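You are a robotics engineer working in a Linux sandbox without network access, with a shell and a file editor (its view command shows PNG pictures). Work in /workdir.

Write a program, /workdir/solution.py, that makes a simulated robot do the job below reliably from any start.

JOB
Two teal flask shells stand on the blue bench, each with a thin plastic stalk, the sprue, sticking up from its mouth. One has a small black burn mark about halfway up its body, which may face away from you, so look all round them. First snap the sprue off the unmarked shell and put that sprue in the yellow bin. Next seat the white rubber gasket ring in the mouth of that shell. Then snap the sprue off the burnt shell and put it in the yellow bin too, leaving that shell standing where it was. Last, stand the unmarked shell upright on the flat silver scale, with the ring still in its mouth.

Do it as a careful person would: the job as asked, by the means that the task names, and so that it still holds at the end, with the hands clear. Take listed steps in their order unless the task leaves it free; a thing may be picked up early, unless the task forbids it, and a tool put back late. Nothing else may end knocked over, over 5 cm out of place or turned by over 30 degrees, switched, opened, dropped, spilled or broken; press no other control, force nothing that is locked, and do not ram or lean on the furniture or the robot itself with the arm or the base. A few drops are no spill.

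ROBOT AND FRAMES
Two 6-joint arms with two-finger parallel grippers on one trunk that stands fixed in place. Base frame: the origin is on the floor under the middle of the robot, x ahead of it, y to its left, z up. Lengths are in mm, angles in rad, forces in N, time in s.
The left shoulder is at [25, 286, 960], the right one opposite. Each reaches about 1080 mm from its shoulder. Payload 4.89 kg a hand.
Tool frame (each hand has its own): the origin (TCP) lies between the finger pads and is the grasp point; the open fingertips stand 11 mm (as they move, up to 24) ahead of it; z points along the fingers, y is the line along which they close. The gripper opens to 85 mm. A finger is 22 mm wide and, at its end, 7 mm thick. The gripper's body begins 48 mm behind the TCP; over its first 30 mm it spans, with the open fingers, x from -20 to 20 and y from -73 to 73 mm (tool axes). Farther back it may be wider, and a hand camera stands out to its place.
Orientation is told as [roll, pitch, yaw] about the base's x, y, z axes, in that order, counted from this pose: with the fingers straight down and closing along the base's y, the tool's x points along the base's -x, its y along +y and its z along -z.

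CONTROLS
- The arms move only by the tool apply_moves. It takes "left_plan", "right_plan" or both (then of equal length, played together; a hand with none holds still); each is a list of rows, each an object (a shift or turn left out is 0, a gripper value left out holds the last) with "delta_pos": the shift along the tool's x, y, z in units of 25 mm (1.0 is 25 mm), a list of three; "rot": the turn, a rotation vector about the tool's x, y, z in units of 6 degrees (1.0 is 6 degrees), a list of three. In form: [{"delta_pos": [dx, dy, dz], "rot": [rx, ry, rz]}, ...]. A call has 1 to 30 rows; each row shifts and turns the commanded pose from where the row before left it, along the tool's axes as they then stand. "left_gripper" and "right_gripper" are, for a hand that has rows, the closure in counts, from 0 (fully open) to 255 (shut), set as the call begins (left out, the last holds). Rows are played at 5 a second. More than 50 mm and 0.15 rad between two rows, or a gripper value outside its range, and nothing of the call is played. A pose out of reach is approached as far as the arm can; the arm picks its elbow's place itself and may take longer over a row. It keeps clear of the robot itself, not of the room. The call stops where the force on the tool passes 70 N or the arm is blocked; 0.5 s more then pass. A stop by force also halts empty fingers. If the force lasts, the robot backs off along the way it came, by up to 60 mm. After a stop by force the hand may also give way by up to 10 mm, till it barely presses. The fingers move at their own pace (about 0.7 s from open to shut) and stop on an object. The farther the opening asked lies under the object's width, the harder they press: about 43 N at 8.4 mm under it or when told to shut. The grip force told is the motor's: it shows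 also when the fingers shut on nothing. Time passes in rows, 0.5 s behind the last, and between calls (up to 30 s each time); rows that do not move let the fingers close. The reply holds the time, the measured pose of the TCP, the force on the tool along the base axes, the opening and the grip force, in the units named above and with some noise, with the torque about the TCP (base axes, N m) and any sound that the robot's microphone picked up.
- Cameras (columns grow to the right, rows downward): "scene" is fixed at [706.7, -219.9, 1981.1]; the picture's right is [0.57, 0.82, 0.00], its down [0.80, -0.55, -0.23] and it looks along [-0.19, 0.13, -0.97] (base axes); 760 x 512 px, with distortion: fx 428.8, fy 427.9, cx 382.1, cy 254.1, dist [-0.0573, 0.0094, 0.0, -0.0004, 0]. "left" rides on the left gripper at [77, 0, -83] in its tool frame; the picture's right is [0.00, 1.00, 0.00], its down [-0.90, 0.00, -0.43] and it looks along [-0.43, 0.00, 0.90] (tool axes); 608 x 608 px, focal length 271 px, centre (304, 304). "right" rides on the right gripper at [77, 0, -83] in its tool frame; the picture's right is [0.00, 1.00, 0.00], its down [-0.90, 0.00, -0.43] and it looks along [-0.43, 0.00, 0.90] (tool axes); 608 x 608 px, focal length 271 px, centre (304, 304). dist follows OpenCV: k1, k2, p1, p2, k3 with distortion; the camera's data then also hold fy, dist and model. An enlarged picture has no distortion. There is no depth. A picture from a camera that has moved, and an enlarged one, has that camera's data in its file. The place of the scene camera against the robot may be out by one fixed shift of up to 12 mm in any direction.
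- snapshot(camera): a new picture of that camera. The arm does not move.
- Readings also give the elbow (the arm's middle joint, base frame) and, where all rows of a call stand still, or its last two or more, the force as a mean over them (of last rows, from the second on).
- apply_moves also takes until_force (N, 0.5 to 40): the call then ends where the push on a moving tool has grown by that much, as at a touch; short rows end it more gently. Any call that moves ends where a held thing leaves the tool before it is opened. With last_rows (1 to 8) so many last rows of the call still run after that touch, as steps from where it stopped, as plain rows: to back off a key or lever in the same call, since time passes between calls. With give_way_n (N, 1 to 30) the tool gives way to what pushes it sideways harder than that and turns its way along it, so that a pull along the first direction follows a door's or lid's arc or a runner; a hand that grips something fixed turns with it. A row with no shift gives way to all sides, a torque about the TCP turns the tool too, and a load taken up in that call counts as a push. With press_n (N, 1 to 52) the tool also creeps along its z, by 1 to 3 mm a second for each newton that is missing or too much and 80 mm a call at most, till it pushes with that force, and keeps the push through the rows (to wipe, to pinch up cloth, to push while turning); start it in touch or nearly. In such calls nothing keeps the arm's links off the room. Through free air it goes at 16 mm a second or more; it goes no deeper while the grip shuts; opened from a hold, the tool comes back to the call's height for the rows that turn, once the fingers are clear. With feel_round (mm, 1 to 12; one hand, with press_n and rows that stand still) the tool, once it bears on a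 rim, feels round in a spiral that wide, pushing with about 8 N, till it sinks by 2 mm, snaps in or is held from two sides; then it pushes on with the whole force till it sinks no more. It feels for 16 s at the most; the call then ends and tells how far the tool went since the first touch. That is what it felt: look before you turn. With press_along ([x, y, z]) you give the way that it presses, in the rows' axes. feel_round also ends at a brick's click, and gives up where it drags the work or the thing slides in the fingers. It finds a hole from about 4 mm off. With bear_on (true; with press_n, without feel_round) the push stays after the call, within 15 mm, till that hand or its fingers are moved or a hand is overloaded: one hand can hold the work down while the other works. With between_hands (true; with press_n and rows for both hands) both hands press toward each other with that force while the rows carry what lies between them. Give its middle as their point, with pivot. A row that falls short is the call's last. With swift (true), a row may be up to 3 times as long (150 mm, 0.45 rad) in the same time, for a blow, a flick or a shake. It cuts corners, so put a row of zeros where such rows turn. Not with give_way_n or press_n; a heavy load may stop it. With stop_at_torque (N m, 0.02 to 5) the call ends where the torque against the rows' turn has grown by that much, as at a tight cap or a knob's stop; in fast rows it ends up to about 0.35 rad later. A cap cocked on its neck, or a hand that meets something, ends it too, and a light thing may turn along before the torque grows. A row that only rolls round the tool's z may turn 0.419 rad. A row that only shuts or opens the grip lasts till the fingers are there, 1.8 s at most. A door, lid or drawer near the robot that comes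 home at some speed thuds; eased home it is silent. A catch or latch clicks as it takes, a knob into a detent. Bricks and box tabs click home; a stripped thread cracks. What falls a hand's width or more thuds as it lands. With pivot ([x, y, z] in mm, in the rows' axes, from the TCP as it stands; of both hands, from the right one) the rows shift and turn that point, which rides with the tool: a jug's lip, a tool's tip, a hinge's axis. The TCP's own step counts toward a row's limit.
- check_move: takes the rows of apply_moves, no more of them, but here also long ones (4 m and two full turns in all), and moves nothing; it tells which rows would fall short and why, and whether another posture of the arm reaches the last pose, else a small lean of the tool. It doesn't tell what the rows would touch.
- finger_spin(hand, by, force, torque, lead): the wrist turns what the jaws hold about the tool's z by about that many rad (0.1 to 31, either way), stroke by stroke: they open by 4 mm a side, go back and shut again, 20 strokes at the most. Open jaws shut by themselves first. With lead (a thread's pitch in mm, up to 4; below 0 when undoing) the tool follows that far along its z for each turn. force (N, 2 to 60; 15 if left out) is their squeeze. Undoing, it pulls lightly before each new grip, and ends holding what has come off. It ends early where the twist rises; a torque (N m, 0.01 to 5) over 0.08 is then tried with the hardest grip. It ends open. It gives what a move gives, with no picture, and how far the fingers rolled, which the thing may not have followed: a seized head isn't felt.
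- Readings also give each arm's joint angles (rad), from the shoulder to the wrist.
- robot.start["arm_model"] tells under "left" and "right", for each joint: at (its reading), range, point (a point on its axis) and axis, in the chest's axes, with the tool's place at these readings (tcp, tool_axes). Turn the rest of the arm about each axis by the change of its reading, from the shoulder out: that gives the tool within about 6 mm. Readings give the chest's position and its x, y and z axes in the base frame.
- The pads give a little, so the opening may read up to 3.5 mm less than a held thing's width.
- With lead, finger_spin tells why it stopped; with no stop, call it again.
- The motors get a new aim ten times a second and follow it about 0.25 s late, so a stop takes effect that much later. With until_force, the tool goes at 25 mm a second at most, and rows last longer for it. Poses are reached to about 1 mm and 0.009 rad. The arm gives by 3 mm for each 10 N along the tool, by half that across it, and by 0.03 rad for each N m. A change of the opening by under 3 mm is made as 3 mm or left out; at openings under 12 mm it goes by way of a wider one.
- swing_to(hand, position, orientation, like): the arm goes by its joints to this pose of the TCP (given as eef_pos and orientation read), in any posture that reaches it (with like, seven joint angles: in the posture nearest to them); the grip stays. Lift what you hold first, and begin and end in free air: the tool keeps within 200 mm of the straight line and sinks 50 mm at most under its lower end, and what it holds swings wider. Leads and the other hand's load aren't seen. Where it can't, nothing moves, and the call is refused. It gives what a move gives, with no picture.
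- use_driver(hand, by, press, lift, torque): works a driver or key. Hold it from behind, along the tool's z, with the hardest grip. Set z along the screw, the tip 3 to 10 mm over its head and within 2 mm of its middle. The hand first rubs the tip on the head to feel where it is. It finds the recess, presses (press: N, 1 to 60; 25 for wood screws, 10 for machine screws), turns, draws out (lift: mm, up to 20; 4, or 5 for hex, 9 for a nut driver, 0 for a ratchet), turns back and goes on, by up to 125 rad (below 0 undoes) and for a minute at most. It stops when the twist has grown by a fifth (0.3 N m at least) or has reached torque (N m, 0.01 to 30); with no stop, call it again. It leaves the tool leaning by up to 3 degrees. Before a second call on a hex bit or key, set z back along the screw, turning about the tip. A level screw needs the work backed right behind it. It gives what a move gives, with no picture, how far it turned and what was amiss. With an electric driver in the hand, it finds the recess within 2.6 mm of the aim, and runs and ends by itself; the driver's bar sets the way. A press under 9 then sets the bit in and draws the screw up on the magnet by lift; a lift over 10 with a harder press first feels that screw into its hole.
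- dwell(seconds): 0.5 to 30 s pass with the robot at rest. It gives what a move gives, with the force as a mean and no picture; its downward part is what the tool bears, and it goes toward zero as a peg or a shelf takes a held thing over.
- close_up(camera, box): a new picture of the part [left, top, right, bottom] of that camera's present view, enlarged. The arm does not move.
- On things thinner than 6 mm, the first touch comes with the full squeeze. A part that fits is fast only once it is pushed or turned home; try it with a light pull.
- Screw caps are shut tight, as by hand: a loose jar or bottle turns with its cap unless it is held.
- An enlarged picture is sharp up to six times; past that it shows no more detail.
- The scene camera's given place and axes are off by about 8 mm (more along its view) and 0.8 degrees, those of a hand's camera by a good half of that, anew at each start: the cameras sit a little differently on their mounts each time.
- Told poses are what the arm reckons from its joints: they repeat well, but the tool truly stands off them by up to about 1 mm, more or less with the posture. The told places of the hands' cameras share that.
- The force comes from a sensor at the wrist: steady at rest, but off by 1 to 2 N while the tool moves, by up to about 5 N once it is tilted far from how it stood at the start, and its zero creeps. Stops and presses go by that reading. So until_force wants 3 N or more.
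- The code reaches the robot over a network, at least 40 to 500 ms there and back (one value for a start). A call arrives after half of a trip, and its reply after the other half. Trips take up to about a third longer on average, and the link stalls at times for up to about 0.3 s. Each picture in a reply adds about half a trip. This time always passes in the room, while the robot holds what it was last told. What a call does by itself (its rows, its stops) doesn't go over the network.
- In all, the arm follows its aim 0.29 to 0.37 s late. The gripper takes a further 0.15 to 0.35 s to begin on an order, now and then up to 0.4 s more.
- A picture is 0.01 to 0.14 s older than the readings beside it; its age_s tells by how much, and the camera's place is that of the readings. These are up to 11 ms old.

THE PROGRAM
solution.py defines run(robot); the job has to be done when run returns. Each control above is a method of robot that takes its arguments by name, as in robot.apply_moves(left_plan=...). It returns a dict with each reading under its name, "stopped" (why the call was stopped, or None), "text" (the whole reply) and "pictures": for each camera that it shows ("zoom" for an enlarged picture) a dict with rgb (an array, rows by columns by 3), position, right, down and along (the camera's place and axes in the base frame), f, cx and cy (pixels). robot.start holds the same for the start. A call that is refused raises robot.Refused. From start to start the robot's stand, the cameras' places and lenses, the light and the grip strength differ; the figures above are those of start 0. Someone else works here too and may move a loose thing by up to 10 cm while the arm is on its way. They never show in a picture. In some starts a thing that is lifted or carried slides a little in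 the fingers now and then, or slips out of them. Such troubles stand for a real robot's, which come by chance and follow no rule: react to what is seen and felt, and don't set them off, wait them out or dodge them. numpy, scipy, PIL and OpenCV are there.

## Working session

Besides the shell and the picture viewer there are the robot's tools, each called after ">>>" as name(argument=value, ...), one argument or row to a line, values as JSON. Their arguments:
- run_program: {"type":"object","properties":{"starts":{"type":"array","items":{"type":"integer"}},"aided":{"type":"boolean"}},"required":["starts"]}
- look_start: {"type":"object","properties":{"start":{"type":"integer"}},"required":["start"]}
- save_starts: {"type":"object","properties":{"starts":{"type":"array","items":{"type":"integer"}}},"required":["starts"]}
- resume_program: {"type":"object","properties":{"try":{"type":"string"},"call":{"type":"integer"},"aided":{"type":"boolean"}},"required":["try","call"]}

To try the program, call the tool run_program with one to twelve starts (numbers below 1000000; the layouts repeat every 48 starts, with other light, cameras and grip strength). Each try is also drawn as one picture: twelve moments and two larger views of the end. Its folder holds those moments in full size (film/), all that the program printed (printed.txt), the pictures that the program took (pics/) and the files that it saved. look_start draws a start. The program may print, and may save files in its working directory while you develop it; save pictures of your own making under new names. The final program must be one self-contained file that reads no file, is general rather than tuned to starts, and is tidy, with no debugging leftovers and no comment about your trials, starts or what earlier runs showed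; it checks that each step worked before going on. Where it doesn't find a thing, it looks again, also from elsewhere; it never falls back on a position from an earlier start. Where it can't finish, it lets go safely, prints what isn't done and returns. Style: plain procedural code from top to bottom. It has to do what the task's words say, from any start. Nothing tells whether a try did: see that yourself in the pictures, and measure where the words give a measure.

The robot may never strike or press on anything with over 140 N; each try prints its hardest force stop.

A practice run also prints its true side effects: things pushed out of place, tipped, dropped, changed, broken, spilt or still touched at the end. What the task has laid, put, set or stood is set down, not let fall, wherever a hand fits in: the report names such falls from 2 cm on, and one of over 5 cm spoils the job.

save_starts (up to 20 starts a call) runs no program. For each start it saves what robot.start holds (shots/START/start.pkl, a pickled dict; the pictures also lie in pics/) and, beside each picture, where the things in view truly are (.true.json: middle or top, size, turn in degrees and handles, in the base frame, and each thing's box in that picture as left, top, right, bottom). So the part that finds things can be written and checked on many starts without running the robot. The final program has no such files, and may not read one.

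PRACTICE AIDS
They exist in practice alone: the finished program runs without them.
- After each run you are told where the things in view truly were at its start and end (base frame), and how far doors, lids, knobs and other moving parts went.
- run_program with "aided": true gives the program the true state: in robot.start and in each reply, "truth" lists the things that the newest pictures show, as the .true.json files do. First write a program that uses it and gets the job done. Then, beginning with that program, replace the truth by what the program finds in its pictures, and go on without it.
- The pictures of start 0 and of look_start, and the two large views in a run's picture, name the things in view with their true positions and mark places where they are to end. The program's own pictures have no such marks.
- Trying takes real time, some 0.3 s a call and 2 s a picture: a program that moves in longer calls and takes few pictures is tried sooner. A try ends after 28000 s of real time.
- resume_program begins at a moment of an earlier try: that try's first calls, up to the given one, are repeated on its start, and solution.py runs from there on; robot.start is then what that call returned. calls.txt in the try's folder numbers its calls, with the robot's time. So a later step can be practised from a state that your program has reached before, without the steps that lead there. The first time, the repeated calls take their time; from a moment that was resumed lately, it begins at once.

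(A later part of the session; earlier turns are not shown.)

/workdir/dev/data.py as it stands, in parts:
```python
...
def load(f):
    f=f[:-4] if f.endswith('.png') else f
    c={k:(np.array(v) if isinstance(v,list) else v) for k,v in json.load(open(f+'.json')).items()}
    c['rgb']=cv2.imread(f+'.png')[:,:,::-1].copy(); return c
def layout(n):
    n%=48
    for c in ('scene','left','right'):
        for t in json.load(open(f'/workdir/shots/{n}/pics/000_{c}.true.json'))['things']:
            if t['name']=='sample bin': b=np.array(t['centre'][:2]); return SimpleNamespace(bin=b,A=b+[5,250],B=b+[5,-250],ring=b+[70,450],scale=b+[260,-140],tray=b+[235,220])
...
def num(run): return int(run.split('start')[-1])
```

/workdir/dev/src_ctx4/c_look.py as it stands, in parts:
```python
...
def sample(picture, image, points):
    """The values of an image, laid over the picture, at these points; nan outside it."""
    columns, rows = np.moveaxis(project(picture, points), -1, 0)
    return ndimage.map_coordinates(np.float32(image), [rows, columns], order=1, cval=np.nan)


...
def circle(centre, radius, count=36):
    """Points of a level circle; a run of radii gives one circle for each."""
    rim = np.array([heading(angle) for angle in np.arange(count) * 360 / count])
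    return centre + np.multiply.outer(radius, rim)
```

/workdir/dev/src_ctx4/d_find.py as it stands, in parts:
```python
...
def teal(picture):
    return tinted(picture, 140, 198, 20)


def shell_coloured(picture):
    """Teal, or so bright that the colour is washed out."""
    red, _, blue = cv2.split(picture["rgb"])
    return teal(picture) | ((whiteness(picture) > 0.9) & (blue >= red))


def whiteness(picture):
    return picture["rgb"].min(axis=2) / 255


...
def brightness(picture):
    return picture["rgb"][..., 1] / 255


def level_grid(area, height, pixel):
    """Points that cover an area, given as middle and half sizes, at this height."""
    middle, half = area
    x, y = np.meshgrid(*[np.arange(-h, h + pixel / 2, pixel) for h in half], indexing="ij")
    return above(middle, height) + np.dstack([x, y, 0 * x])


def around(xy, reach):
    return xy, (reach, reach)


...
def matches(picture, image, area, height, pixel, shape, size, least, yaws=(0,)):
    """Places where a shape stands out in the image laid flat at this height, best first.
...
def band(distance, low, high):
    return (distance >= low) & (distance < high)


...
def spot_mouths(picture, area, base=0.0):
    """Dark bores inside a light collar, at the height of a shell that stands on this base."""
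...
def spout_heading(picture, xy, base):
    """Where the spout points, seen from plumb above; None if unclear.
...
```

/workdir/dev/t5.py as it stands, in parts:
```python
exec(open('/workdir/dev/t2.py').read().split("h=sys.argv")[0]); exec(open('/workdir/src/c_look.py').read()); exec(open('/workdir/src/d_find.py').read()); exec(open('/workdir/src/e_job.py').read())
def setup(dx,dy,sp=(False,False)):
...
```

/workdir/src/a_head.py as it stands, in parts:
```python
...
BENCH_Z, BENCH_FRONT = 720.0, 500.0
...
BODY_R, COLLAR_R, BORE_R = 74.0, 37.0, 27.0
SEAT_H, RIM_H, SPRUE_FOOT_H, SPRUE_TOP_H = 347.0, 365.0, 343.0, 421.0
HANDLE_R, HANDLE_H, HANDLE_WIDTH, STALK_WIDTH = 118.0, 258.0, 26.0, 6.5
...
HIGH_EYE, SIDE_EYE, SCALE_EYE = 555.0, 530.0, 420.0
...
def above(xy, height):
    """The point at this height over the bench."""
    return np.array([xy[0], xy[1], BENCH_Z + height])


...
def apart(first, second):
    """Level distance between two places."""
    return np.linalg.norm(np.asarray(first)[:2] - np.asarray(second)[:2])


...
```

>>> run_program(
  starts=[39,40,41,42,43,44],
)

```text
start 39: the program ran to its end; ended at 391 s after 208 calls; force stops 0; side effects: none; picture: runs/050_start39/film.png
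truly, at the start (base frame, mm): untrimmed flask shell middle [635.0, 226.0, 903.0], turned -90.0 degrees; sprue middle [635.0, 250.0, 1102.0], turned -90.0 degrees; sample bin middle [630.0, 0.0, 782.0], turned 0.0 degrees; gasket ring middle [700.0, 450.0, 723.0]; shell top [635.0, 250.0, 1067.0], turned -90.0 degrees; flask shell with a black burn mark middle [635.0, -274.0, 903.0], turned -90.0 degrees; sprue middle [635.0, -250.0, 1102.0], turned -90.0 degrees; bench scale middle [890.0, -140.0, 729.0], turned -90.0 degrees
truly, at the end (base frame, mm): untrimmed flask shell middle [879.0, -164.0, 921.0], turned -120.0 degrees; sprue middle [604.0, -18.0, 727.0], turned 179.0 degrees; sample bin middle [630.0, 0.0, 782.0], turned 0.0 degrees; gasket ring middle [891.0, -143.0, 1089.0]; shell top [891.0, -143.0, 1085.0], turned -120.0 degrees; flask shell with a black burn mark middle [635.0, -274.0, 903.0], turned -90.0 degrees; sprue middle [600.0, 12.0, 735.0], turned 117.0 degrees; bench scale middle [890.0, -140.0, 729.0], turned -90.0 degrees
truly, parts that move: power switch of the foil press turns from 0 (shut) to 90 (open) degrees: 90 at the start, 90 to 90 on the way, 90 at the end; air valve of the foil press turns from 90 (shut) to 0 (open) degrees: 0 at the start, 0 to 0 on the way, 0 at the end; bench scale tare button slides from 0 (shut) to 2 (open) mm: -0 at the start, -0 to -0 on the way, -0 at the end; stamp button of the foil press slides from 0 (shut) to 6 (open) mm: -0 at the start, -0 to -0 on the way, -0 at the end; dwell switch of the foil press turns from 0 (shut) to 90 (open) degrees: 0 at the start, 0 to 0 on the way, 0 at the end; stop button of the foil press slides from 0 (shut) to 6 (open) mm: -0 at the start, -0 to -0 on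 the way, -0 at the end; heat switch of the foil press turns from 0 (shut) to 90 (open) degrees: 90 at the start, 90 to 90 on the way, 90 at the end
The job is done.
t 391.4 {}

start 40: the program ran to its end; ended at 462 s after 216 calls; force stops 0; side effects: none; picture: runs/050_start40/film.png
truly, at the start (base frame, mm): untrimmed flask shell middle [635.0, 126.0, 903.0], turned -90.0 degrees; sprue middle [635.0, 150.0, 1102.0], turned -90.0 degrees; sample bin middle [630.0, -100.0, 782.0], turned 0.0 degrees; gasket ring middle [700.0, 350.0, 723.0]; shell top [635.0, 150.0, 1067.0], turned -90.0 degrees; flask shell with a black burn mark middle [635.0, -374.0, 903.0], turned -90.0 degrees; sprue middle [635.0, -350.0, 1102.0], turned -90.0 degrees; bench scale middle [890.0, -240.0, 729.0], turned -90.0 degrees
truly, at the end (base frame, mm): untrimmed flask shell middle [881.0, -265.0, 921.0], turned -106.0 degrees; sprue middle [594.0, -115.0, 727.0], turned 171.0 degrees; sample bin middle [630.0, -100.0, 782.0], turned 0.0 degrees; gasket ring middle [887.0, -242.0, 1089.0]; shell top [887.0, -242.0, 1085.0], turned -106.0 degrees; flask shell with a black burn mark middle [635.0, -374.0, 903.0], turned -90.0 degrees; sprue middle [613.0, -64.0, 727.0], turned 83.0 degrees; bench scale middle [890.0, -240.0, 729.0], turned -90.0 degrees
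truly, parts that move: power switch of the foil press turns from 0 (shut) to 90 (open) degrees: 90 at the start, 90 to 90 on the way, 90 at the end; air valve of the foil press turns from 90 (shut) to 0 (open) degrees: 0 at the start, 0 to 0 on the way, 0 at the end; bench scale tare button slides from 0 (shut) to 2 (open) mm: -0 at the start, -0 to -0 on the way, -0 at the end; stamp button of the foil press slides from 0 (shut) to 6 (open) mm: -0 at the start, -0 to -0 on the way, -0 at the end; dwell switch of the foil press turns from 0 (shut) to 90 (open) degrees: 0 at the start, 0 to 0 on the way, 0 at the end; stop button of the foil press slides from 0 (shut) to 6 (open) mm: -0 at the start, -0 to -0 on the way, -0 at the end; heat switch of the foil press turns from 0 (shut) to 90 (open) degrees: 90 at the start, 90 to 90 on the way, 90 at the end
The job is done.
t 461.6 {}

start 41: the program ran to its end; ended at 478 s after 216 calls; force stops 0; side effects: none; picture: runs/050_start41/film.png
truly, at the start (base frame, mm): untrimmed flask shell middle [635.0, 176.0, 903.0], turned -90.0 degrees; sprue middle [635.0, 200.0, 1102.0], turned -90.0 degrees; sample bin middle [630.0, -50.0, 782.0], turned 0.0 degrees; gasket ring middle [700.0, 400.0, 723.0]; shell top [635.0, 200.0, 1067.0], turned -90.0 degrees; flask shell with a black burn mark middle [635.0, -324.0, 903.0], turned -90.0 degrees; sprue middle [635.0, -300.0, 1102.0], turned -90.0 degrees; bench scale middle [890.0, -190.0, 729.0], turned -90.0 degrees
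truly, at the end (base frame, mm): untrimmed flask shell middle [883.0, -213.0, 921.0], turned -104.0 degrees; sprue middle [606.0, -74.0, 727.0], turned -172.0 degrees; sample bin middle [630.0, -50.0, 782.0], turned 0.0 degrees; gasket ring middle [889.0, -190.0, 1089.0]; shell top [889.0, -190.0, 1085.0], turned -104.0 degrees; flask shell with a black burn mark middle [636.0, -324.0, 903.0], turned -90.0 degrees; sprue middle [615.0, -52.0, 732.0], turned 111.0 degrees; bench scale middle [890.0, -190.0, 729.0], turned -90.0 degrees
truly, parts that move: power switch of the foil press turns from 0 (shut) to 90 (open) degrees: 90 at the start, 90 to 90 on the way, 90 at the end; air valve of the foil press turns from 90 (shut) to 0 (open) degrees: 0 at the start, 0 to 0 on the way, 0 at the end; bench scale tare button slides from 0 (shut) to 2 (open) mm: -0 at the start, -0 to -0 on the way, -0 at the end; stamp button of the foil press slides from 0 (shut) to 6 (open) mm: -0 at the start, -0 to -0 on the way, -0 at the end; dwell switch of the foil press turns from 0 (shut) to 90 (open) degrees: 0 at the start, 0 to 0 on the way, 0 at the end; stop button of the foil press slides from 0 (shut) to 6 (open) mm: -0 at the start, -0 to -0 on the way, -0 at the end; heat switch of the foil press turns from 0 (shut) to 90 (open) degrees: 90 at the start, 90 to 90 on the way, 90 at the end
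The job is done.
t 477.4 {}

start 42: the program ran to its end; ended at 472 s after 247 calls; force stops 0; side effects: none; picture: runs/050_start42/film.png
truly, at the start (base frame, mm): untrimmed flask shell middle [635.0, 226.0, 903.0], turned -90.0 degrees; sprue middle [635.0, 250.0, 1102.0], turned -90.0 degrees; sample bin middle [630.0, 0.0, 782.0], turned 0.0 degrees; gasket ring middle [700.0, 450.0, 723.0]; shell top [635.0, 250.0, 1067.0], turned -90.0 degrees; flask shell with a black burn mark middle [635.0, -274.0, 903.0], turned -90.0 degrees; sprue middle [635.0, -250.0, 1102.0], turned -90.0 degrees; bench scale middle [890.0, -140.0, 729.0], turned -90.0 degrees
truly, at the end (base frame, mm): untrimmed flask shell middle [881.0, -165.0, 921.0], turned -109.0 degrees; sprue middle [592.0, -20.0, 727.0], turned 168.0 degrees; sample bin middle [630.0, 0.0, 782.0], turned 0.0 degrees; gasket ring middle [889.0, -142.0, 1089.0]; shell top [889.0, -142.0, 1085.0], turned -109.0 degrees; flask shell with a black burn mark middle [635.0, -274.0, 903.0], turned -90.0 degrees; sprue middle [599.0, 12.0, 735.0], turned 115.0 degrees; bench scale middle [890.0, -140.0, 729.0], turned -90.0 degrees
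truly, parts that move: power switch of the foil press turns from 0 (shut) to 90 (open) degrees: 90 at the start, 90 to 90 on the way, 90 at the end; air valve of the foil press turns from 90 (shut) to 0 (open) degrees: 0 at the start, 0 to 0 on the way, 0 at the end; bench scale tare button slides from 0 (shut) to 2 (open) mm: -0 at the start, -0 to -0 on the way, -0 at the end; stamp button of the foil press slides from 0 (shut) to 6 (open) mm: -0 at the start, -0 to -0 on the way, -0 at the end; dwell switch of the foil press turns from 0 (shut) to 90 (open) degrees: 0 at the start, 0 to 0 on the way, 0 at the end; stop button of the foil press slides from 0 (shut) to 6 (open) mm: -0 at the start, -0 to -0 on the way, -0 at the end; heat switch of the foil press turns from 0 (shut) to 90 (open) degrees: 90 at the start, 90 to 90 on the way, 90 at the end
The job is done.
t 472.2 {'carry_shell': 2, 'find': 17}

start 43: the program ran to its end; ended at 100 s after 57 calls; force stops 0; side effects: none; picture: runs/050_start43/film.png
truly, at the start (base frame, mm): untrimmed flask shell middle [635.0, 126.0, 903.0], turned -90.0 degrees; sprue middle [635.0, 150.0, 1102.0], turned -90.0 degrees; sample bin middle [630.0, -100.0, 782.0], turned 0.0 degrees; gasket ring middle [700.0, 350.0, 723.0]; shell top [635.0, 150.0, 1067.0], turned -90.0 degrees; flask shell with a black burn mark middle [635.0, -374.0, 903.0], turned -90.0 degrees; sprue middle [635.0, -350.0, 1102.0], turned -90.0 degrees; bench scale middle [890.0, -240.0, 729.0], turned -90.0 degrees
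truly, at the end (base frame, mm): untrimmed flask shell middle [635.0, 126.0, 903.0], turned -90.0 degrees; sprue middle [635.0, 150.0, 1102.0], turned -90.0 degrees; sample bin middle [630.0, -100.0, 782.0], turned 0.0 degrees; gasket ring middle [700.0, 350.0, 723.0]; shell top [635.0, 150.0, 1067.0], turned -90.0 degrees; flask shell with a black burn mark middle [635.0, -374.0, 903.0], turned -90.0 degrees; sprue middle [635.0, -350.0, 1102.0], turned -90.0 degrees; bench scale middle [890.0, -240.0, 729.0], turned -90.0 degrees
truly, parts that move: power switch of the foil press turns from 0 (shut) to 90 (open) degrees: 90 at the start, 90 to 90 on the way, 90 at the end; air valve of the foil press turns from 90 (shut) to 0 (open) degrees: 0 at the start, 0 to 0 on the way, 0 at the end
Stopped because the shell was not found: the unmarked shell's sprue is not in the bin; the ring is not seated; the burnt shell's sprue is not in the bin; the unmarked shell is not on the scale.
t 100.0 {'snap_sprue': 0, 'pick_up_ring': 0, 'take_ring': 0, 'press_ring': 0, 'carry_shell': 0, 'look_round': 1, 'find_bin': 0, 'find': 4}

start 44: the program ran to its end; ended at 343 s after 176 calls; force stops 0; side effects: none; picture: runs/050_start44/film.png
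truly, at the start (base frame, mm): untrimmed flask shell middle [635.0, 176.0, 903.0], turned -90.0 degrees; sprue middle [635.0, 200.0, 1102.0], turned -90.0 degrees; sample bin middle [630.0, -50.0, 782.0], turned 0.0 degrees; gasket ring middle [700.0, 400.0, 723.0]; shell top [635.0, 200.0, 1067.0], turned -90.0 degrees; flask shell with a black burn mark middle [635.0, -324.0, 903.0], turned -90.0 degrees; sprue middle [635.0, -300.0, 1102.0], turned -90.0 degrees; bench scale middle [890.0, -190.0, 729.0], turned -90.0 degrees
truly, at the end (base frame, mm): untrimmed flask shell middle [635.0, 175.0, 903.0], turned -90.0 degrees; sprue middle [597.0, -65.0, 727.0], turned 171.0 degrees; sample bin middle [630.0, -50.0, 782.0], turned 0.0 degrees; gasket ring middle [635.0, 200.0, 1072.0]; shell top [635.0, 200.0, 1067.0], turned -90.0 degrees; flask shell with a black burn mark middle [635.0, -324.0, 903.0], turned -90.0 degrees; sprue middle [635.0, -300.0, 1102.0], turned -90.0 degrees; bench scale middle [890.0, -190.0, 729.0], turned -90.0 degrees
truly, parts that move: power switch of the foil press turns from 0 (shut) to 90 (open) degrees: 90 at the start, 90 to 90 on the way, 90 at the end; air valve of the foil press turns from 90 (shut) to 0 (open) degrees: 0 at the start, 0 to 0 on the way, 0 at the end; bench scale tare button slides from 0 (shut) to 2 (open) mm: -0 at the start, -0 to -0 on the way, -0 at the end; stamp button of the foil press slides from 0 (shut) to 6 (open) mm: -0 at the start, -0 to -0 on the way, -0 at the end; dwell switch of the foil press turns from 0 (shut) to 90 (open) degrees: 0 at the start, 0 to 0 on the way, 0 at the end; stop button of the foil press slides from 0 (shut) to 6 (open) mm: -0 at the start, -0 to -0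 on the way, -0 at the end; heat switch of the foil press turns from 0 (shut) to 90 (open) degrees: 90 at the start, 90 to 90 on the way, 90 at the end
Stopped because the shell was not found: the burnt shell's sprue is not in the bin; the unmarked shell is not on the scale.
t 342.8 {'carry_shell': 0, 'find_bin': 3, 'find': 13}
```

```bash
cd /workdir && cut -c1-200 runs/050_start43/log.txt | tail -30; echo ------; cut -c1-200 runs/050_start44/log.txt | tail -14; ls runs/050_start43/pics | head -80
```

```text
   6.6 c3 find(left shell 555.00 [636.0, 144.0] 347.00) -> {xy=[636.6, 155.6] yaw=0 score=0.51}
   6.6 c4 measure_mouth(left [636.6, 155.6] 0.00) -> {xy=[636.8, 155.6] radius=27.19}
   6.6 c4 spout_heading(pic [636.8, 155.6] 0.00) -> 88.50
  16.1 c8 find(left shell 555.00 [636.8, 155.6] 347.00) -> {xy=[635.4, 143.2] yaw=0 score=0.51}
  16.1 c9 measure_mouth(left [635.4, 143.2] 0.00) -> {xy=[635.2, 143.1] radius=27.23}
  16.1 c9 spout_heading(pic [635.2, 143.1] 0.00) -> 90.00
  16.1 c9 calibrate(left {xy=[636.0, 149.3] base=0.00 spout=90.00 handle_seen=True has_sprue=True}) -> None
  23.3 c11 burn_area(pic {xy=[636.0, 149.3] base=0.00 spout=90.00 handle_seen=True has_sprue=True}) -> 0
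  26.7 c13 burn_area(pic {xy=[636.0, 149.3] base=0.00 spout=90.00 handle_seen=True has_sprue=True}) -> 0
  30.1 c15 burn_area(pic {xy=[636.0, 149.3] base=0.00 spout=90.00 handle_seen=True has_sprue=True}) -> 0
  33.4 c17 burn_area(pic {xy=[636.0, 149.3] base=0.00 spout=90.00 handle_seen=True has_sprue=True}) -> 0
  33.4 c17 look_round(left {xy=[636.0, 149.3] base=0.00 spout=90.00 handle_seen=True has_sprue=True} 45) -> 0
  62.3 c33 find(right shell 555.00 [636.0, -348.0] 347.00) -> {xy=[631.2, -346.8] yaw=0 score=0.50}
  62.3 c34 measure_mouth(right [631.2, -346.8] 0.00) -> {xy=[631.5, -348.2] radius=26.86}
  62.3 c34 spout_heading(pic [631.5, -348.2] 0.00) -> 90.00
  94.0 c54 find RAISED CannotFinish('the shell was not found')
  94.0 c54 calibrate RAISED CannotFinish('the shell was not found')
------
 265.1 c139 press_ring(left {xy=[635.5, 199.4] base=0.00 spout=89.50 handle_seen=True has_sprue=False}) -> None
 268.3 c142 find(left shell 555.00 [635.5, 199.4] 347.00) -> {xy=[635.1, 200.0] yaw=0 score=0.65}
 268.3 c143 measure_mouth(left [635.1, 200.0] 0.00) -> {xy=[635.5, 199.2] radius=25.76}
 268.3 c143 spout_heading(pic [635.5, 199.2] 0.00) -> None
 268.3 c143 gasket_fit({xy=[635.5, 199.2] radius=25.76}) -> {cover=1.00 xy=[635.6, 199.0] radius=30.67 misfit=0.25}
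 268.3 c143 is_seated({xy=[635.5, 199.2] radius=25.76}) -> True
 271.1 c145 spot_bins(pic ([629.8, -47.4],(335.25,335.25))) -> ({xy=[630.5, -48.9] yaw=90.00 misfit=2.50},{xy=[405.1, 135.5] yaw=16.70 misfit=51.71})
 271.1 c145 find(left bin 555.00 [629.8, -47.4]) -> {xy=[630.5, -48.9] yaw=90.00 misfit=2.50}
 271.1 c145 find_bin(left) -> None
 271.1 c146 look_in_bin(left) -> 1493
 287.6 c151 stays_put(left {xy=[634.5, -299.9] base=0.00 spout=90.50 handle_seen=True has_sprue=True}) -> False
 287.6 c151 snap_sprue(left {xy=[634.5, -299.9] base=0.00 spout=90.50 handle_seen=True has_sprue=True}) -> None
 331.8 c173 find RAISED CannotFinish('the shell was not found')
 331.8 c173 trim RAISED CannotFinish('the shell was not found')
000_left.json
000_left.png
000_right.json
000_right.png
000_scene.json
000_scene.png
004_left.json
004_left.png
005_zoom.json
005_zoom.png
010_left.json
010_left.png
011_zoom.json
011_zoom.png
014_zoom.json
014_zoom.png
016_zoom.json
016_zoom.png
019_zoom.json
019_zoom.png
021_zoom.json
021_zoom.png
025_right.json
025_right.png
028_scene.json
028_scene.png
030_right.json
030_right.png
034_right.json
034_right.png
038_right.json
038_right.png
041_right.json
041_right.png
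042_zoom.json
042_zoom.png
047_right.json
047_right.png
051_scene.json
051_scene.png
053_right.json
053_right.png
056_right.json
056_right.png
059_right.json
059_right.png
063_right.json
063_right.png
067_right.json
067_right.png
```

```bash
cd /workdir && cat dev/mont.py dev/data.py; R=runs/050_start43/pics; python3 dev/mont.py 3 500 $R/025_right.png $R/030_right.png $R/034_right.png $R/041_right.png $R/047_right.png $R/053_right.png; ls runs/050_start44/pics | tail -40 | grep png | tr '\n' ' '
```

```text
import sys,cv2,numpy as np,glob,os
def mont(files,out,cols=3,size=600):
    ims=[]
    for f in files:
        im=cv2.imread(f); s=size/max(im.shape[:2]); im=cv2.resize(im,None,fx=s,fy=s,interpolation=cv2.INTER_AREA if s<1 else cv2.INTER_CUBIC)
        c=np.zeros((size,size,3),np.uint8); c[:im.shape[0],:im.shape[1]]=im[:size,:size]
        cv2.putText(c,(f.split('/')[-3][:14]+' ' if f.count('/')>1 else '')+os.path.basename(f)[:-4],(4,16),0,.5,(0,0,255),1); ims.append(c)
    while len(ims)%cols: ims.append(np.zeros_like(ims[0]))
    cv2.imwrite(out,np.vstack([np.hstack(ims[i:i+cols]) for i in range(0,len(ims),cols)]))
if __name__=='__main__':
    mont(sys.argv[3:],'/workdir/dev/v.png',int(sys.argv[1]),int(sys.argv[2]))
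import pickle,glob,json,cv2,numpy as np,time,sys
for f in ('a_head','b_arm','c_look','d_find'): exec(open(f'/workdir/src/{f}.py').read())
np.set_printoptions(suppress=True,precision=2,linewidth=200)
def load(f):
    f=f[:-4] if f.endswith('.png') else f
    c={k:(np.array(v) if isinstance(v,list) else v) for k,v in json.load(open(f+'.json')).items()}
    c['rgb']=cv2.imread(f+'.png')[:,:,::-1].copy(); return c
def layout(n):
    n%=48
    for c in ('scene','left','right'):
        for t in json.load(open(f'/workdir/shots/{n}/pics/000_{c}.true.json'))['things']:
            if t['name']=='sample bin': b=np.array(t['centre'][:2]); return SimpleNamespace(bin=b,A=b+[5,250],B=b+[5,-250],ring=b+[70,450],scale=b+[260,-140],tray=b+[235,220])
STARTS=sorted(int(f.split('/')[-1]) for f in glob.glob('/workdir/shots/*'))
def start(n): return pickle.load(open(f'/workdir/shots/{n}/start.pkl','rb'))
def zooms(run): return sorted(glob.glob(run+'/pics/*_zoom.png'))
def num(run): return int(run.split('start')[-1])
121_left.png 124_left.png 125_zoom.png 131_left.png 142_left.png 143_zoom.png 171_left.png 172_zoom.png 174_left.png 175_zoom.png 181_left.png 184_left.png 189_scene.png 192_left.png 194_left.png 196_left.png 199_left.png 201_left.png 203_left.png 205_left.png 
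```

View /workdir/dev/v.png

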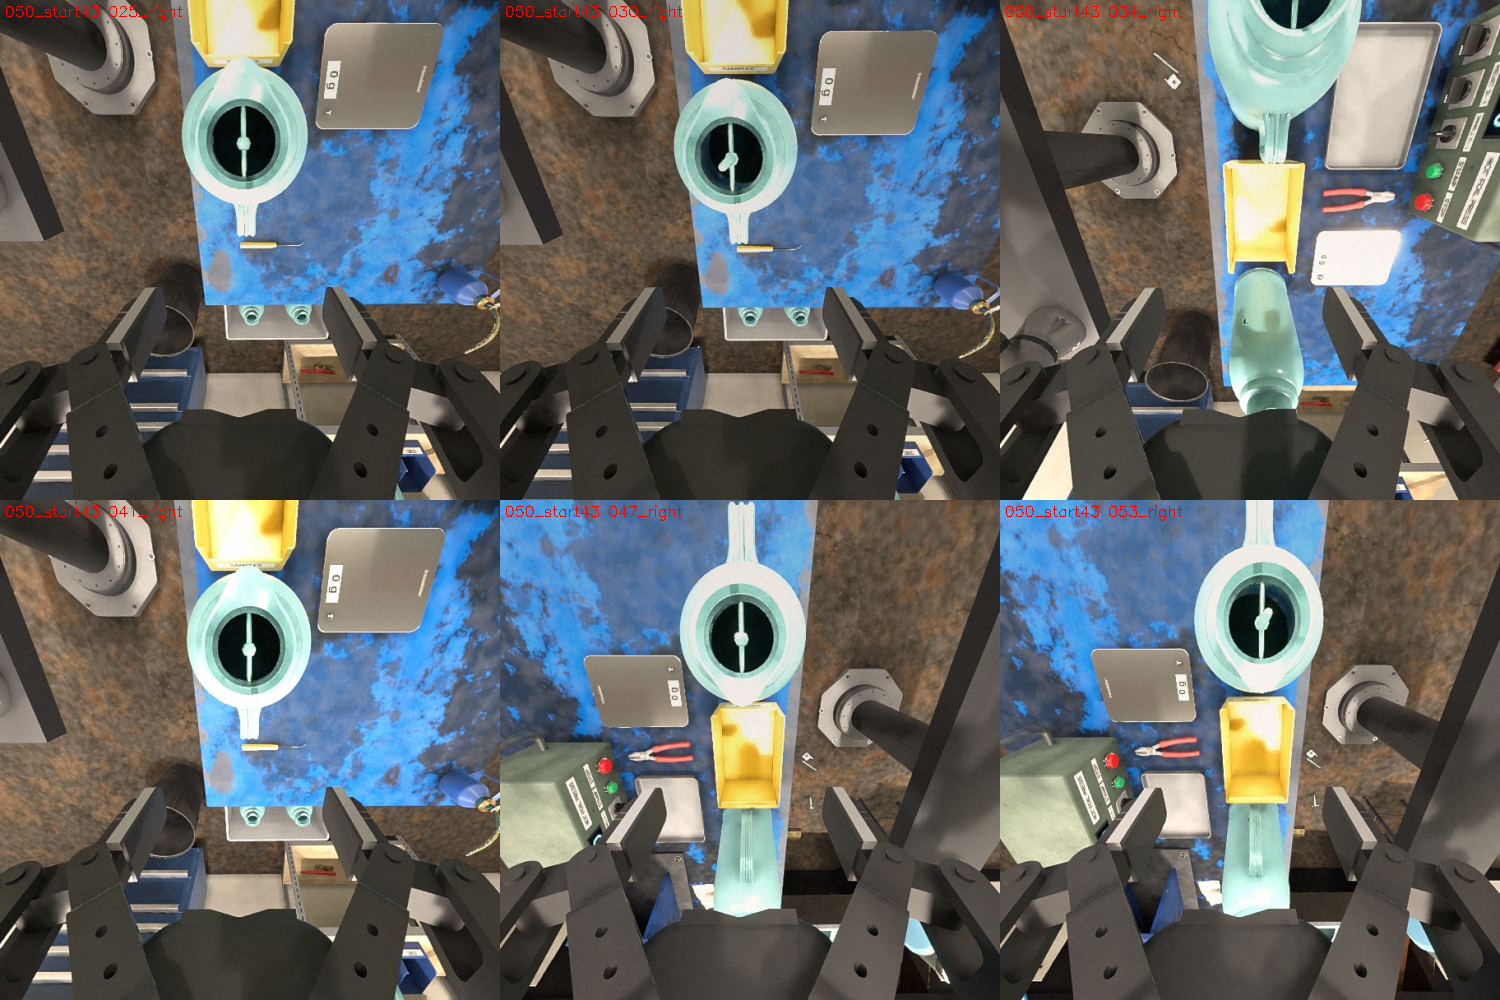

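```bash
cd /workdir && cat > dev/t6.py <<'E'
exec(open('/workdir/dev/data.py').read())
def shape(u, v):
    return band(np.hypot(u, v), BORE_R + 1, BORE_R + 6), band(np.hypot(u, v), 10, BORE_R - 3)
for run,fs,xy in (('050_start43',['025_right','030_right','041_right','047_right','053_right'],(635,-350)),('050_start44',['181_left','184_left','192_left','194_left'],(635,-300))):
  for f in fs:
    p=load(f'runs/{run}/pics/{f}')
    found = matches(p, np.sqrt(brightness(p)), around(np.array(xy),100), SEAT_H, 1.0, shape, 35, 0.05)
    for m in found[:2]:
        pts=circle(above(m.xy, 320), np.array([45, 52]))
        rgb=np.stack([sample(p,p['rgb'][...,i],pts) for i in range(3)],-1).reshape(-1,3)
        print(run,f,m.xy,round(m.score,2),np.nanmean(sample(p,shell_coloured(p),pts)).round(2),np.nanpercentile(rgb,[10,50,90],axis=0).round().tolist())
E
python3 dev/t6.py; R=runs/050_start44/pics; python3 dev/mont.py 3 500 $R/181_left.png $R/184_left.png $R/192_left.png
```

```text
050_start43 025_right [ 631. -347.] 0.48 0.64 [[170.0, 216.0, 202.0], [200.0, 231.0, 225.0], [237.0, 237.0, 230.0]]
050_start43 025_right [ 675. -294.] 0.12 0.22 [[22.0, 30.0, 9.0], [145.0, 138.0, 113.0], [232.0, 230.0, 222.0]]
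050_start43 030_right [ 631. -345.] 0.44 0.71 [[142.0, 190.0, 176.0], [171.0, 214.0, 201.0], [225.0, 226.0, 219.0]]
050_start43 030_right [ 680. -290.] 0.14 0.19 [[64.0, 74.0, 59.0], [139.0, 133.0, 106.0], [221.0, 218.0, 212.0]]
050_start43 041_right [ 632. -348.] 0.5 0.95 [[189.0, 235.0, 224.0], [228.0, 255.0, 253.0], [255.0, 255.0, 255.0]]
050_start43 041_right [ 672. -293.] 0.13 0.25 [[8.0, 17.0, 16.0], [163.0, 156.0, 130.0], [253.0, 254.0, 249.0]]
050_start43 047_right [ 639. -353.] 0.52 0.14 [[206.0, 226.0, 221.0], [232.0, 232.0, 227.0], [240.0, 236.0, 231.0]]
050_start43 047_right [ 572. -250.] 0.17 0.0 [[101.0, 85.0, 60.0], [149.0, 149.0, 104.0], [242.0, 235.0, 224.0]]
050_start43 053_right [ 639. -352.] 0.5 0.41 [[162.0, 208.0, 193.0], [233.0, 238.0, 232.0], [246.0, 242.0, 236.0]]
050_start43 053_right [ 546. -280.] 0.16 0.0 [[54.0, 49.0, 44.0], [111.0, 95.0, 77.0], [159.0, 158.0, 159.0]]
050_start44 181_left [ 633. -299.] 0.46 0.3 [[172.0, 215.0, 209.0], [223.0, 226.0, 225.0], [228.0, 229.0, 229.0]]
050_start44 181_left [ 692. -248.] 0.19 0.15 [[71.0, 74.0, 51.0], [147.0, 161.0, 124.0], [229.0, 228.0, 228.0]]
050_start44 184_left [ 632. -300.] 0.49 0.21 [[169.0, 211.0, 204.0], [218.0, 220.0, 220.0], [223.0, 224.0, 223.0]]
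050_start44 184_left [ 735. -200.] 0.17 0.0 [[37.0, 54.0, 65.0], [84.0, 95.0, 92.0], [134.0, 130.0, 137.0]]
050_start44 192_left [ 632. -299.] 0.37 0.63 [[113.0, 163.0, 151.0], [192.0, 225.0, 223.0], [227.0, 228.0, 228.0]]
050_start44 192_left [ 540. -400.] 0.2 0.0 [[31.0, 30.0, 28.0], [91.0, 84.0, 68.0], [137.0, 160.0, 217.0]]
```

View /workdir/dev/v.png

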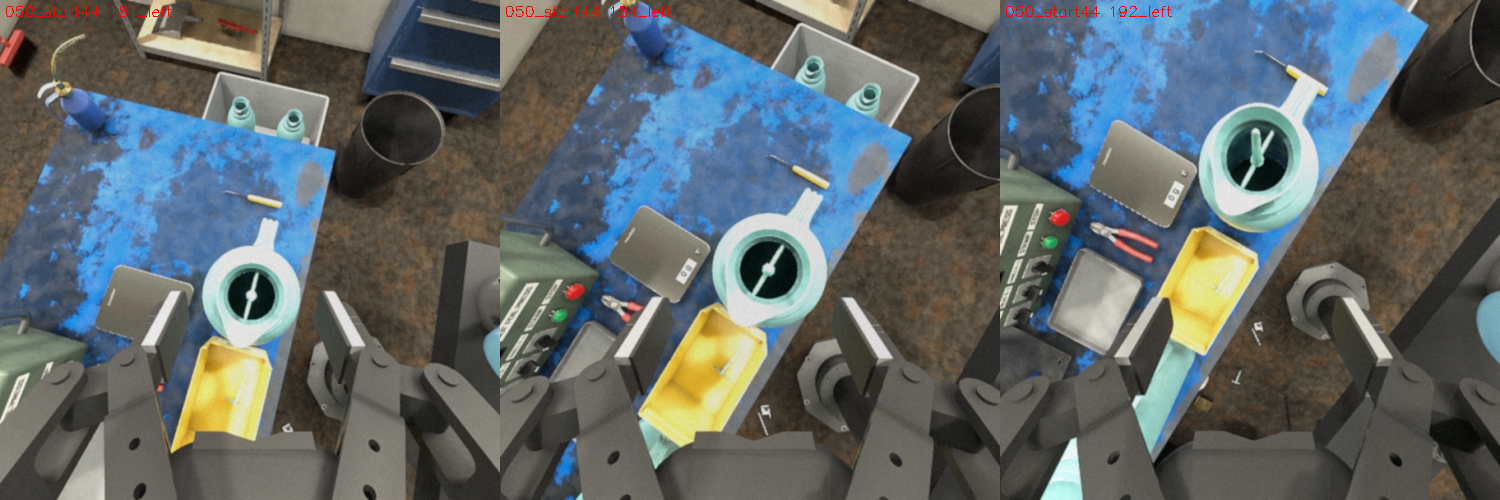

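```bash
cd /workdir && cat > dev/t7.py <<'E'
exec(open('/workdir/dev/data.py').read())
import collections
rows=collections.defaultdict(list)
for j in sorted(glob.glob('runs/*/pics/*_left.json')+glob.glob('runs/*/pics/*_right.json')):
    c=json.load(open(j)); n=num(j.split('/')[1]); L=layout(n); pos=np.array(c['position'])
    if abs(pos[2]-BENCH_Z-HIGH_EYE)>15: continue
    for nm,xy in (('A',L.A),('B',L.B)):
        if apart(pos,xy)<25: rows[(n,j[-6])].append((j[:-5],nm))
pickle.dump(dict(rows),open('dev/plumb.pkl','wb'))
print(len(rows),sum(map(len,rows.values())))
for k in sorted(rows):
    t=np.array([np.percentile(cv2.blur(load(f)['rgb'],(3,3)).reshape(-1,3),99.8,axis=0) for f,_ in rows[k][:8]])
    print(k,len(rows[k]),t[t.sum(1).argmin()].astype(int),t[t.sum(1).argmax()].astype(int),end=' | ')
E
python3 dev/t7.py
```

```text
42 462
(0, 't') 12 [255 255 247] [255 255 255] | (1, 't') 9 [248 254 254] [255 255 255] | (2, 't') 5 [250 252 253] [255 255 255] | (3, 't') 9 [209 216 219] [255 255 255] | (4, 't') 5 [255 255 255] [255 255 255] | (6, 't') 5 [239 240 242] [255 255 253] | (7, 't') 5 [255 254 255] [255 255 255] | (8, 't') 17 [244 255 255] [255 255 255] | (9, 't') 8 [255 255 253] [255 255 255] | (11, 't') 39 [226 230 232] [255 255 255] | (12, 't') 9 [236 243 247] [255 255 255] | (13, 't') 20 [209 231 250] [253 255 255] | (14, 't') 8 [254 255 255] [255 255 255] | (16, 't') 8 [254 255 254] [255 255 255] | (17, 't') 17 [238 245 248] [255 255 255] | (18, 't') 9 [217 215 218] [253 253 255] | (19, 't') 9 [237 238 237] [255 255 255] | (20, 't') 13 [235 238 239] [255 255 255] | (21, 't') 4 [228 227 229] [238 237 237] | (22, 't') 26 [240 237 232] [255 255 255] | (23, 't') 4 [255 255 255] [255 255 255] | (24, 't') 19 [246 243 244] [255 255 255] | (25, 't') 11 [255 255 255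] [255 255 255] | (26, 't') 10 [223 226 231] [255 255 255] | (27, 't') 9 [230 244 248] [255 255 255] | (28, 't') 6 [239 245 244] [255 255 255] | (29, 't') 12 [236 236 236] [255 255 255] | (30, 't') 20 [237 231 219] [255 255 255] | (31, 't') 9 [253 250 254] [255 255 255] | (32, 't') 9 [241 243 242] [255 255 255] | (33, 't') 9 [250 249 249] [255 255 255] | (34, 't') 18 [232 240 241] [255 255 255] | (35, 't') 9 [236 234 232] [255 255 255] | (36, 't') 9 [215 217 219] [255 255 255] | (37, 't') 9 [236 233 235] [255 255 255] | (38, 't') 9 [237 242 244] [255 255 255] | (39, 't') 9 [235 232 229] [255 255 255] | (40, 't') 9 [217 222 221] [255 255 255] | (41, 't') 9 [224 232 237] [255 255 255] | (42, 't') 9 [235 238 238] [255 255 255] | (43, 't') 8 [233 227 225] [255 255 255] | (44, 't') 9 [225 224 223] [255 255 255] | 
```

```bash
cd /workdir && nproc && cat >> dev/data.py <<'E'
def perturb(p,rng,hard=1.0):
    im=np.float32(p['rgb']); k1=1+hard*rng.uniform(-0.1,0.25); k2=1+hard*rng.uniform(-0.22,0.08); cast=1+hard*rng.uniform(-0.04,0.04,3)
    im=np.minimum(im*k1,255)*k2*cast
    if rng.random()<0.3*hard: im=cv2.GaussianBlur(im,(0,0),0.8)
    im+=rng.normal(0,hard*rng.uniform(0,4),im.shape)
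    return {**p,'rgb':np.uint8(np.clip(im,0,255)),'k':(round(k1,2),round(k2,2),cast.round(2).tolist())}
E
cat > dev/t8.py <<'E'
exec(open('/workdir/dev/data.py').read())
from multiprocessing import Pool
rows=pickle.load(open('dev/plumb.pkl','rb'))
items=[(k[0],f,nm) for k in sorted(rows) for f,nm in rows[k][:14]]
def one(a):
    i,(n,f,nm),hard=a; p=load(f); xy=getattr(layout(n),nm)
    if hard: p=perturb(p,np.random.default_rng(i),hard)
    found=spot_mouths(p,around(p['position'][:2],144))
    ok=bool(found) and apart(found[0].xy,xy)<15
    s=spout_heading(p,found[0].xy,0) if ok else 'x'
    return f,nm,ok,len(found),found[0].score if found else 0,s,p.get('k')
for hard in (0,1):
    with Pool(4) as P: r=P.map(one,[(i,it,hard) for i,it in enumerate(items)])
    print('hard',hard,'n',len(r),'missed',sum(not x[2] for x in r),'extra',sum(x[3]>1 for x in r),'min score',min(x[4] for x in r if x[2]),'None',sum(x[5] is None for x in r),'wrong',sum(isinstance(x[5],float) and abs(x[5]-90)>6 for x in r))
    for x in [x for x in r if not x[2] or (isinstance(x[5],float) and abs(x[5]-90)>6)][:12]: print('  ',x)
E
time python3 dev/t8.py
```

```text
2
hard 0 n 398 missed 9 extra 0 min score 0.1726625 None 1 wrong 2
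   ('runs/021_start11/pics/142_left', 'A', False, 0, 0, 'x', None)
   ('runs/021_start11/pics/146_left', 'A', False, 0, 0, 'x', None)
   ('runs/021_start11/pics/150_left', 'A', np.True_, 1, np.float32(0.1726625), np.float64(82.0), None)
   ('runs/021_start11/pics/155_left', 'A', np.True_, 1, np.float32(0.173621), np.float64(83.0), None)
   ('runs/027_start28/pics/030_right', 'B', False, 0, 0, 'x', None)
   ('runs/050_start43/pics/025_right', 'B', False, 0, 0, 'x', None)
   ('runs/050_start43/pics/030_right', 'B', False, 0, 0, 'x', None)
   ('runs/050_start43/pics/047_right', 'B', False, 0, 0, 'x', None)
   ('runs/050_start43/pics/053_right', 'B', False, 0, 0, 'x', None)
   ('runs/050_start43/pics/067_right', 'B', False, 0, 0, 'x', None)
   ('runs/050_start44/pics/184_left', 'B', False, 0, 0, 'x', None)
hard 1 n 398 missed 55 extra 1 min score 0.37918717 None 18 wrong 3
   ('runs/004_start0/pics/005_left', 'A', False, 0, 0, 'x', (1.12, 0.86, [0.96, 0.96, 1.03]))
   ('runs/019_start0/pics/004_left', 'A', False, 0, 0, 'x', (1.23, 0.93, [1.04, 0.97, 1.01]))
   ('runs/019_start0/pics/107_left', 'A', False, 0, 0, 'x', (1.2, 0.87, [1.01, 1.02, 1.02]))
   ('runs/019_start0/pics/148_left', 'A', False, 0, 0, 'x', (1.23, 0.84, [1.03, 0.97, 1.0]))
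   ('runs/017_start3/pics/009_left', 'A', False, 0, 0, 'x', (1.14, 0.87, [0.97, 0.99, 1.03]))
   ('runs/018_start3/pics/010_left', 'A', False, 0, 0, 'x', (1.22, 0.8, [1.01, 1.0, 1.01]))
   ('runs/018_start4/pics/005_left', 'A', False, 0, 0, 'x', (1.02, 0.92, [1.03, 1.04, 0.97]))
   ('runs/018_start4/pics/010_left', 'A', False, 0, 0, 'x', (0.96, 0.9, [1.03, 0.99, 1.01]))
   ('runs/018_start4/pics/033_right', 'B', False, 0, 0, 'x', (1.07, 0.85, [1.02, 1.01, 1.03]))
   ('runs/021_start8/pics/009_left', 'A', False, 0, 0, 'x', (1.23, 0.87, [0.98, 0.98, 1.02]))
   ('runs/021_start8/pics/151_left', 'A', False, 0, 0, 'x', (1.15, 0.79, [1.04, 1.02, 1.0]))
   ('runs/021_start9/pics/004_left', 'A', False, 0, 0, 'x', (1.23, 0.94, [0.97, 0.99, 1.03]))
real	1m2.132s
user	1m56.255s
sys	0m4.709s
```

```bash
cd /workdir && python3 - <<'E'
s=open('src/d_find.py').read()
old=s[s.index('def shell_coloured'):s.index('def whiteness')]
new='''def shell_coloured(picture):
    """Teal, or washed out: with green and blue near the most that this picture holds."""
    cool = picture["rgb"][..., 1:]
    return teal(picture) | np.all(cool > 0.9 * np.percentile(cool, 99, axis=(0, 1)), axis=2)


'''
open('src/d_find.py','w').write(s.replace(old,new))
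E
time python3 dev/t8.py
```

```text
hard 0 n 398 missed 1 extra 0 min score 0.1726625 None 0 wrong 4
   ('runs/021_start11/pics/142_left', 'A', np.False_, 1, np.float32(0.1815947), 'x', None)
   ('runs/021_start11/pics/146_left', 'A', np.True_, 1, np.float32(0.17409053), np.float64(82.5), None)
   ('runs/021_start11/pics/150_left', 'A', np.True_, 1, np.float32(0.1726625), np.float64(82.0), None)
   ('runs/021_start11/pics/155_left', 'A', np.True_, 1, np.float32(0.173621), np.float64(82.5), None)
   ('runs/050_start43/pics/053_right', 'B', np.True_, 1, np.float32(0.50074583), np.float64(-87.0), None)
hard 1 n 398 missed 3 extra 1 min score 0.1575037 None 0 wrong 4
   ('runs/021_start11/pics/142_left', 'A', np.False_, 1, np.float32(0.19518656), 'x', (1.05, 1.05, [1.0, 1.03, 0.99]))
   ('runs/021_start11/pics/146_left', 'A', False, 0, 0, 'x', (1.22, 0.8, [1.03, 0.96, 0.97]))
   ('runs/021_start11/pics/150_left', 'A', np.True_, 1, np.float32(0.1575037), np.float64(83.5), (1.16, 0.79, [0.96, 1.01, 1.01]))
   ('runs/021_start11/pics/155_left', 'A', False, 0, 0, 'x', (1.05, 0.84, [1.03, 1.01, 1.0]))
   ('runs/028_start25/pics/026_right', 'B', np.True_, 1, np.float32(0.55417776), np.float64(-89.0), (1.23, 0.98, [0.98, 1.0, 1.03]))
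   ('runs/029_start25/pics/026_right', 'B', np.True_, 1, np.float32(0.53398645), np.float64(-88.0), (1.13, 0.99, [0.99, 0.99, 0.99]))
   ('runs/050_start43/pics/053_right', 'B', np.True_, 1, np.float32(0.4879237), np.float64(-88.5), (1.02, 0.89, [1.0, 1.03, 1.0]))
real	0m58.402s
user	1m51.533s
sys	0m3.157s
```

```bash
cd /workdir && cat > dev/t9.py <<'E'
exec(open('/workdir/dev/data.py').read())
ims=[]
for f,k in (('runs/050_start43/pics/053_right',None),('runs/028_start25/pics/026_right',(1.23,.98)),('runs/050_start44/pics/184_left',None),('runs/050_start43/pics/047_right',None)):
    p=load(f)
    if k: p['rgb']=np.uint8(np.minimum(p['rgb']*k[0],255)*k[1])
    xy=spot_mouths(p,around(p['position'][:2],144))[0].xy
    g=level_grid(around(xy,150),HANDLE_H,0.8)
    a=np.uint8(np.nan_to_num(np.dstack([sample(p,p['rgb'][...,i],g) for i in (2,1,0)]))); m=np.uint8(255*np.nan_to_num(sample(p,shell_coloured(p),g)))
    for r in (98,114): cv2.circle(a,(187,187),int(r/.8),(0,0,255),1)
    ims.append(np.vstack([a,np.dstack([m]*3)]))
cv2.imwrite('dev/v.png',np.hstack(ims))
E
python3 dev/t9.py
```

```text
(no output)
```

View /workdir/dev/v.png

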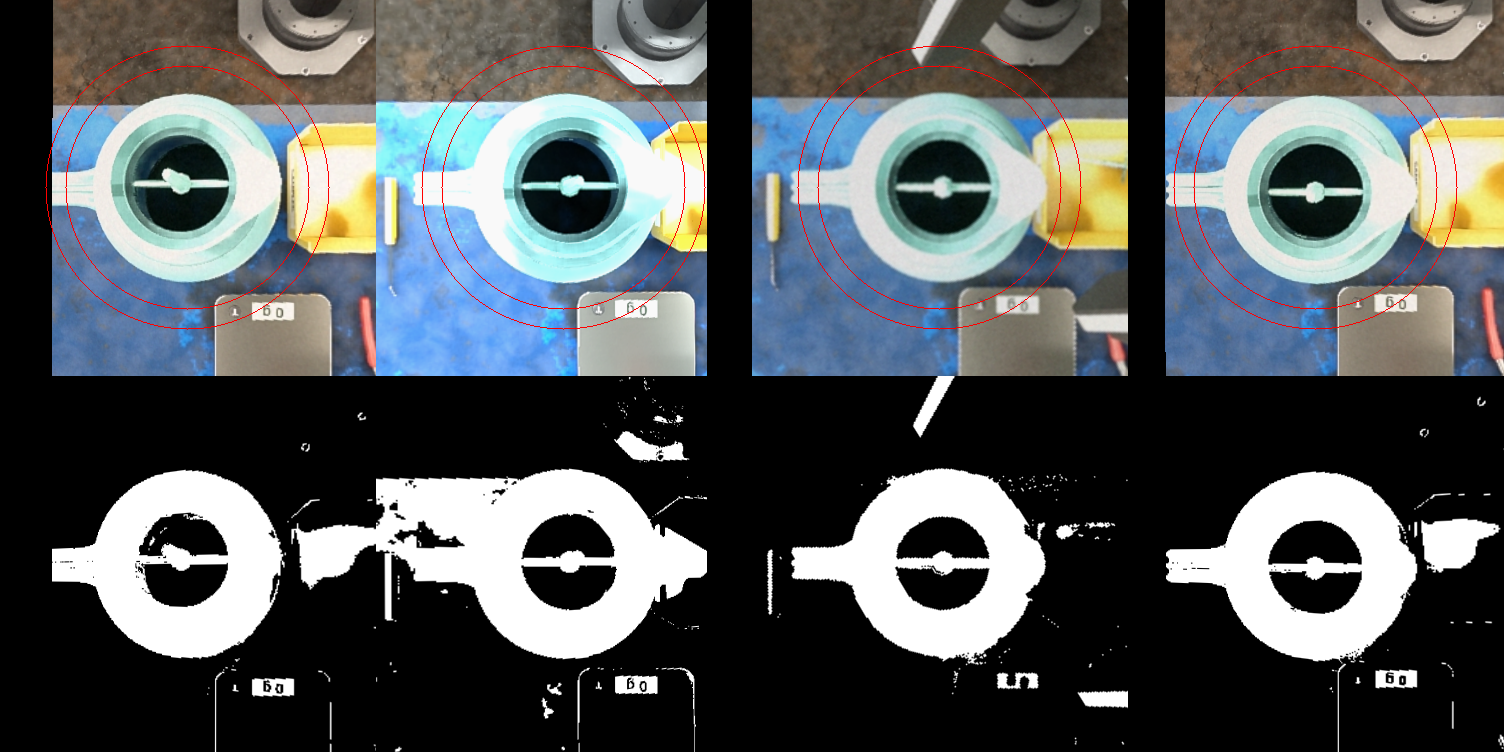

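```bash
cd /workdir && cat > dev/t10.py <<'E'
exec(open('/workdir/dev/data.py').read())
import warnings; warnings.simplefilter('ignore')
from multiprocessing import Pool
rows=pickle.load(open('dev/plumb.pkl','rb'))
items=[(k[0],f,nm) for k in sorted(rows) for f,nm in rows[k][:12] if '021_start11' not in f]
def ridge(picture,image,xy,height,radii,inner,outer):
    rays=circle(above(xy,height),np.array(radii,float),720)
    side=np.roll(circle(0,1.0,720),-180,axis=0)
    def strip(offsets): return np.mean([sample(picture,image,rays+o*side) for o in offsets],axis=0)
    mid=strip(inner)
    c=np.minimum(mid-strip(outer),mid-strip(-np.array(outer)))
    return np.nansum(np.clip(c,0,0.25)*4,axis=0)/(np.isfinite(c).sum(0)+1)
def one(a):
    i,(n,f,nm),hard=a; p=load(f); xy=getattr(layout(n),nm)
    if hard: p=perturb(p,np.random.default_rng(i),hard)
    found=spot_mouths(p,around(p['position'][:2],60))
    if not found: return None
    xy=found[0].xy; W=whiteness(p)
    h=np.roll(ridge(p,W,xy,HANDLE_H,range(80,115,3),(-9,-4,4,9),(17,20)),360)
    bar=ridge(p,W,xy,SEAT_H,(12,15,18,21),(-1,0,1),(4,5)); bar=(bar+np.roll(bar,360))/2
    ang=np.arange(720)/2
    near=np.abs((ang-90+180)%360-180)<15
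    s=h+bar
    return f,nm,h[near].max(),h[~near].max(),ang[h.argmax()],bar.max(),ang[s.argmax()],apart(p['position'],xy)
for hard in (0,1):
    with Pool(2) as P: r=[x for x in P.map(one,[(i,it,hard) for i,it in enumerate(items)]) if x]
    a=np.array([x[2:] for x in r]); m=a[:,0]-a[:,1]
    print('hard',hard,len(r),'true',np.percentile(a[:,0],[0,1,10,50]),'false',np.percentile(a[:,1],[50,90,99,100]),'margin',np.percentile(m,[0,1,10,50]))
    b=a[:,3]>0.4
    print(' angle with bar',np.percentile(a[b,5],[0,1,50,99,100]),'without',np.percentile(a[~b,5],[0,1,50,99,100]))
    for j in m.argsort()[:5]: print('  ',r[j][:2],a[j])
E
time python3 dev/t10.py
```

```text
hard 0 371 true [0.31 0.34 0.44 0.65] false [0.4  0.45 0.56 0.63] margin [-0.14 -0.09  0.01  0.28]
 angle with bar [ 0.    1.    7.21 20.79 25.63] without [ 0.    1.    5.   17.25 21.19]
   ('runs/018_start4/pics/010_left', 'A') [  0.31   0.45 308.     0.8   88.     3.  ]
   ('runs/018_start4/pics/005_left', 'A') [  0.33   0.44 309.5    0.8  264.5    0.  ]
   ('runs/029_start25/pics/004_left', 'A') [ 0.42  0.52 30.5   0.8  87.5  17.72]
   ('runs/028_start25/pics/004_left', 'A') [ 0.42  0.51 31.    0.8  88.   18.97]
   ('runs/036_start37/pics/098_left', 'A') [  0.41   0.51 263.5    0.01 263.5    7.21]
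hard 1 371 true [0.29 0.31 0.38 0.59] false [0.39 0.46 0.56 0.62] margin [-0.17 -0.13 -0.03  0.21]
 angle with bar [ 0.    0.04  7.21 20.77 25.63] without [ 0.    0.65  4.47 17.26 21.19]
   ('runs/021_start8/pics/004_left', 'A') [  0.37   0.54 304.     0.8   87.5   16.16]
   ('runs/030_start32/pics/091_left', 'A') [  0.33   0.49 308.5    0.01 308.5    4.  ]
   ('runs/021_start8/pics/106_left', 'A') [  0.33   0.47 309.     0.02 309.     5.39]
   ('runs/028_start25/pics/004_left', 'A') [  0.45   0.58 304.     0.8   87.5   18.97]
   ('runs/050_start44/pics/010_left', 'A') [  0.38   0.51 337.     0.8   88.5    5.83]
real	0m42.943s
user	1m21.502s
sys	0m2.767s
```

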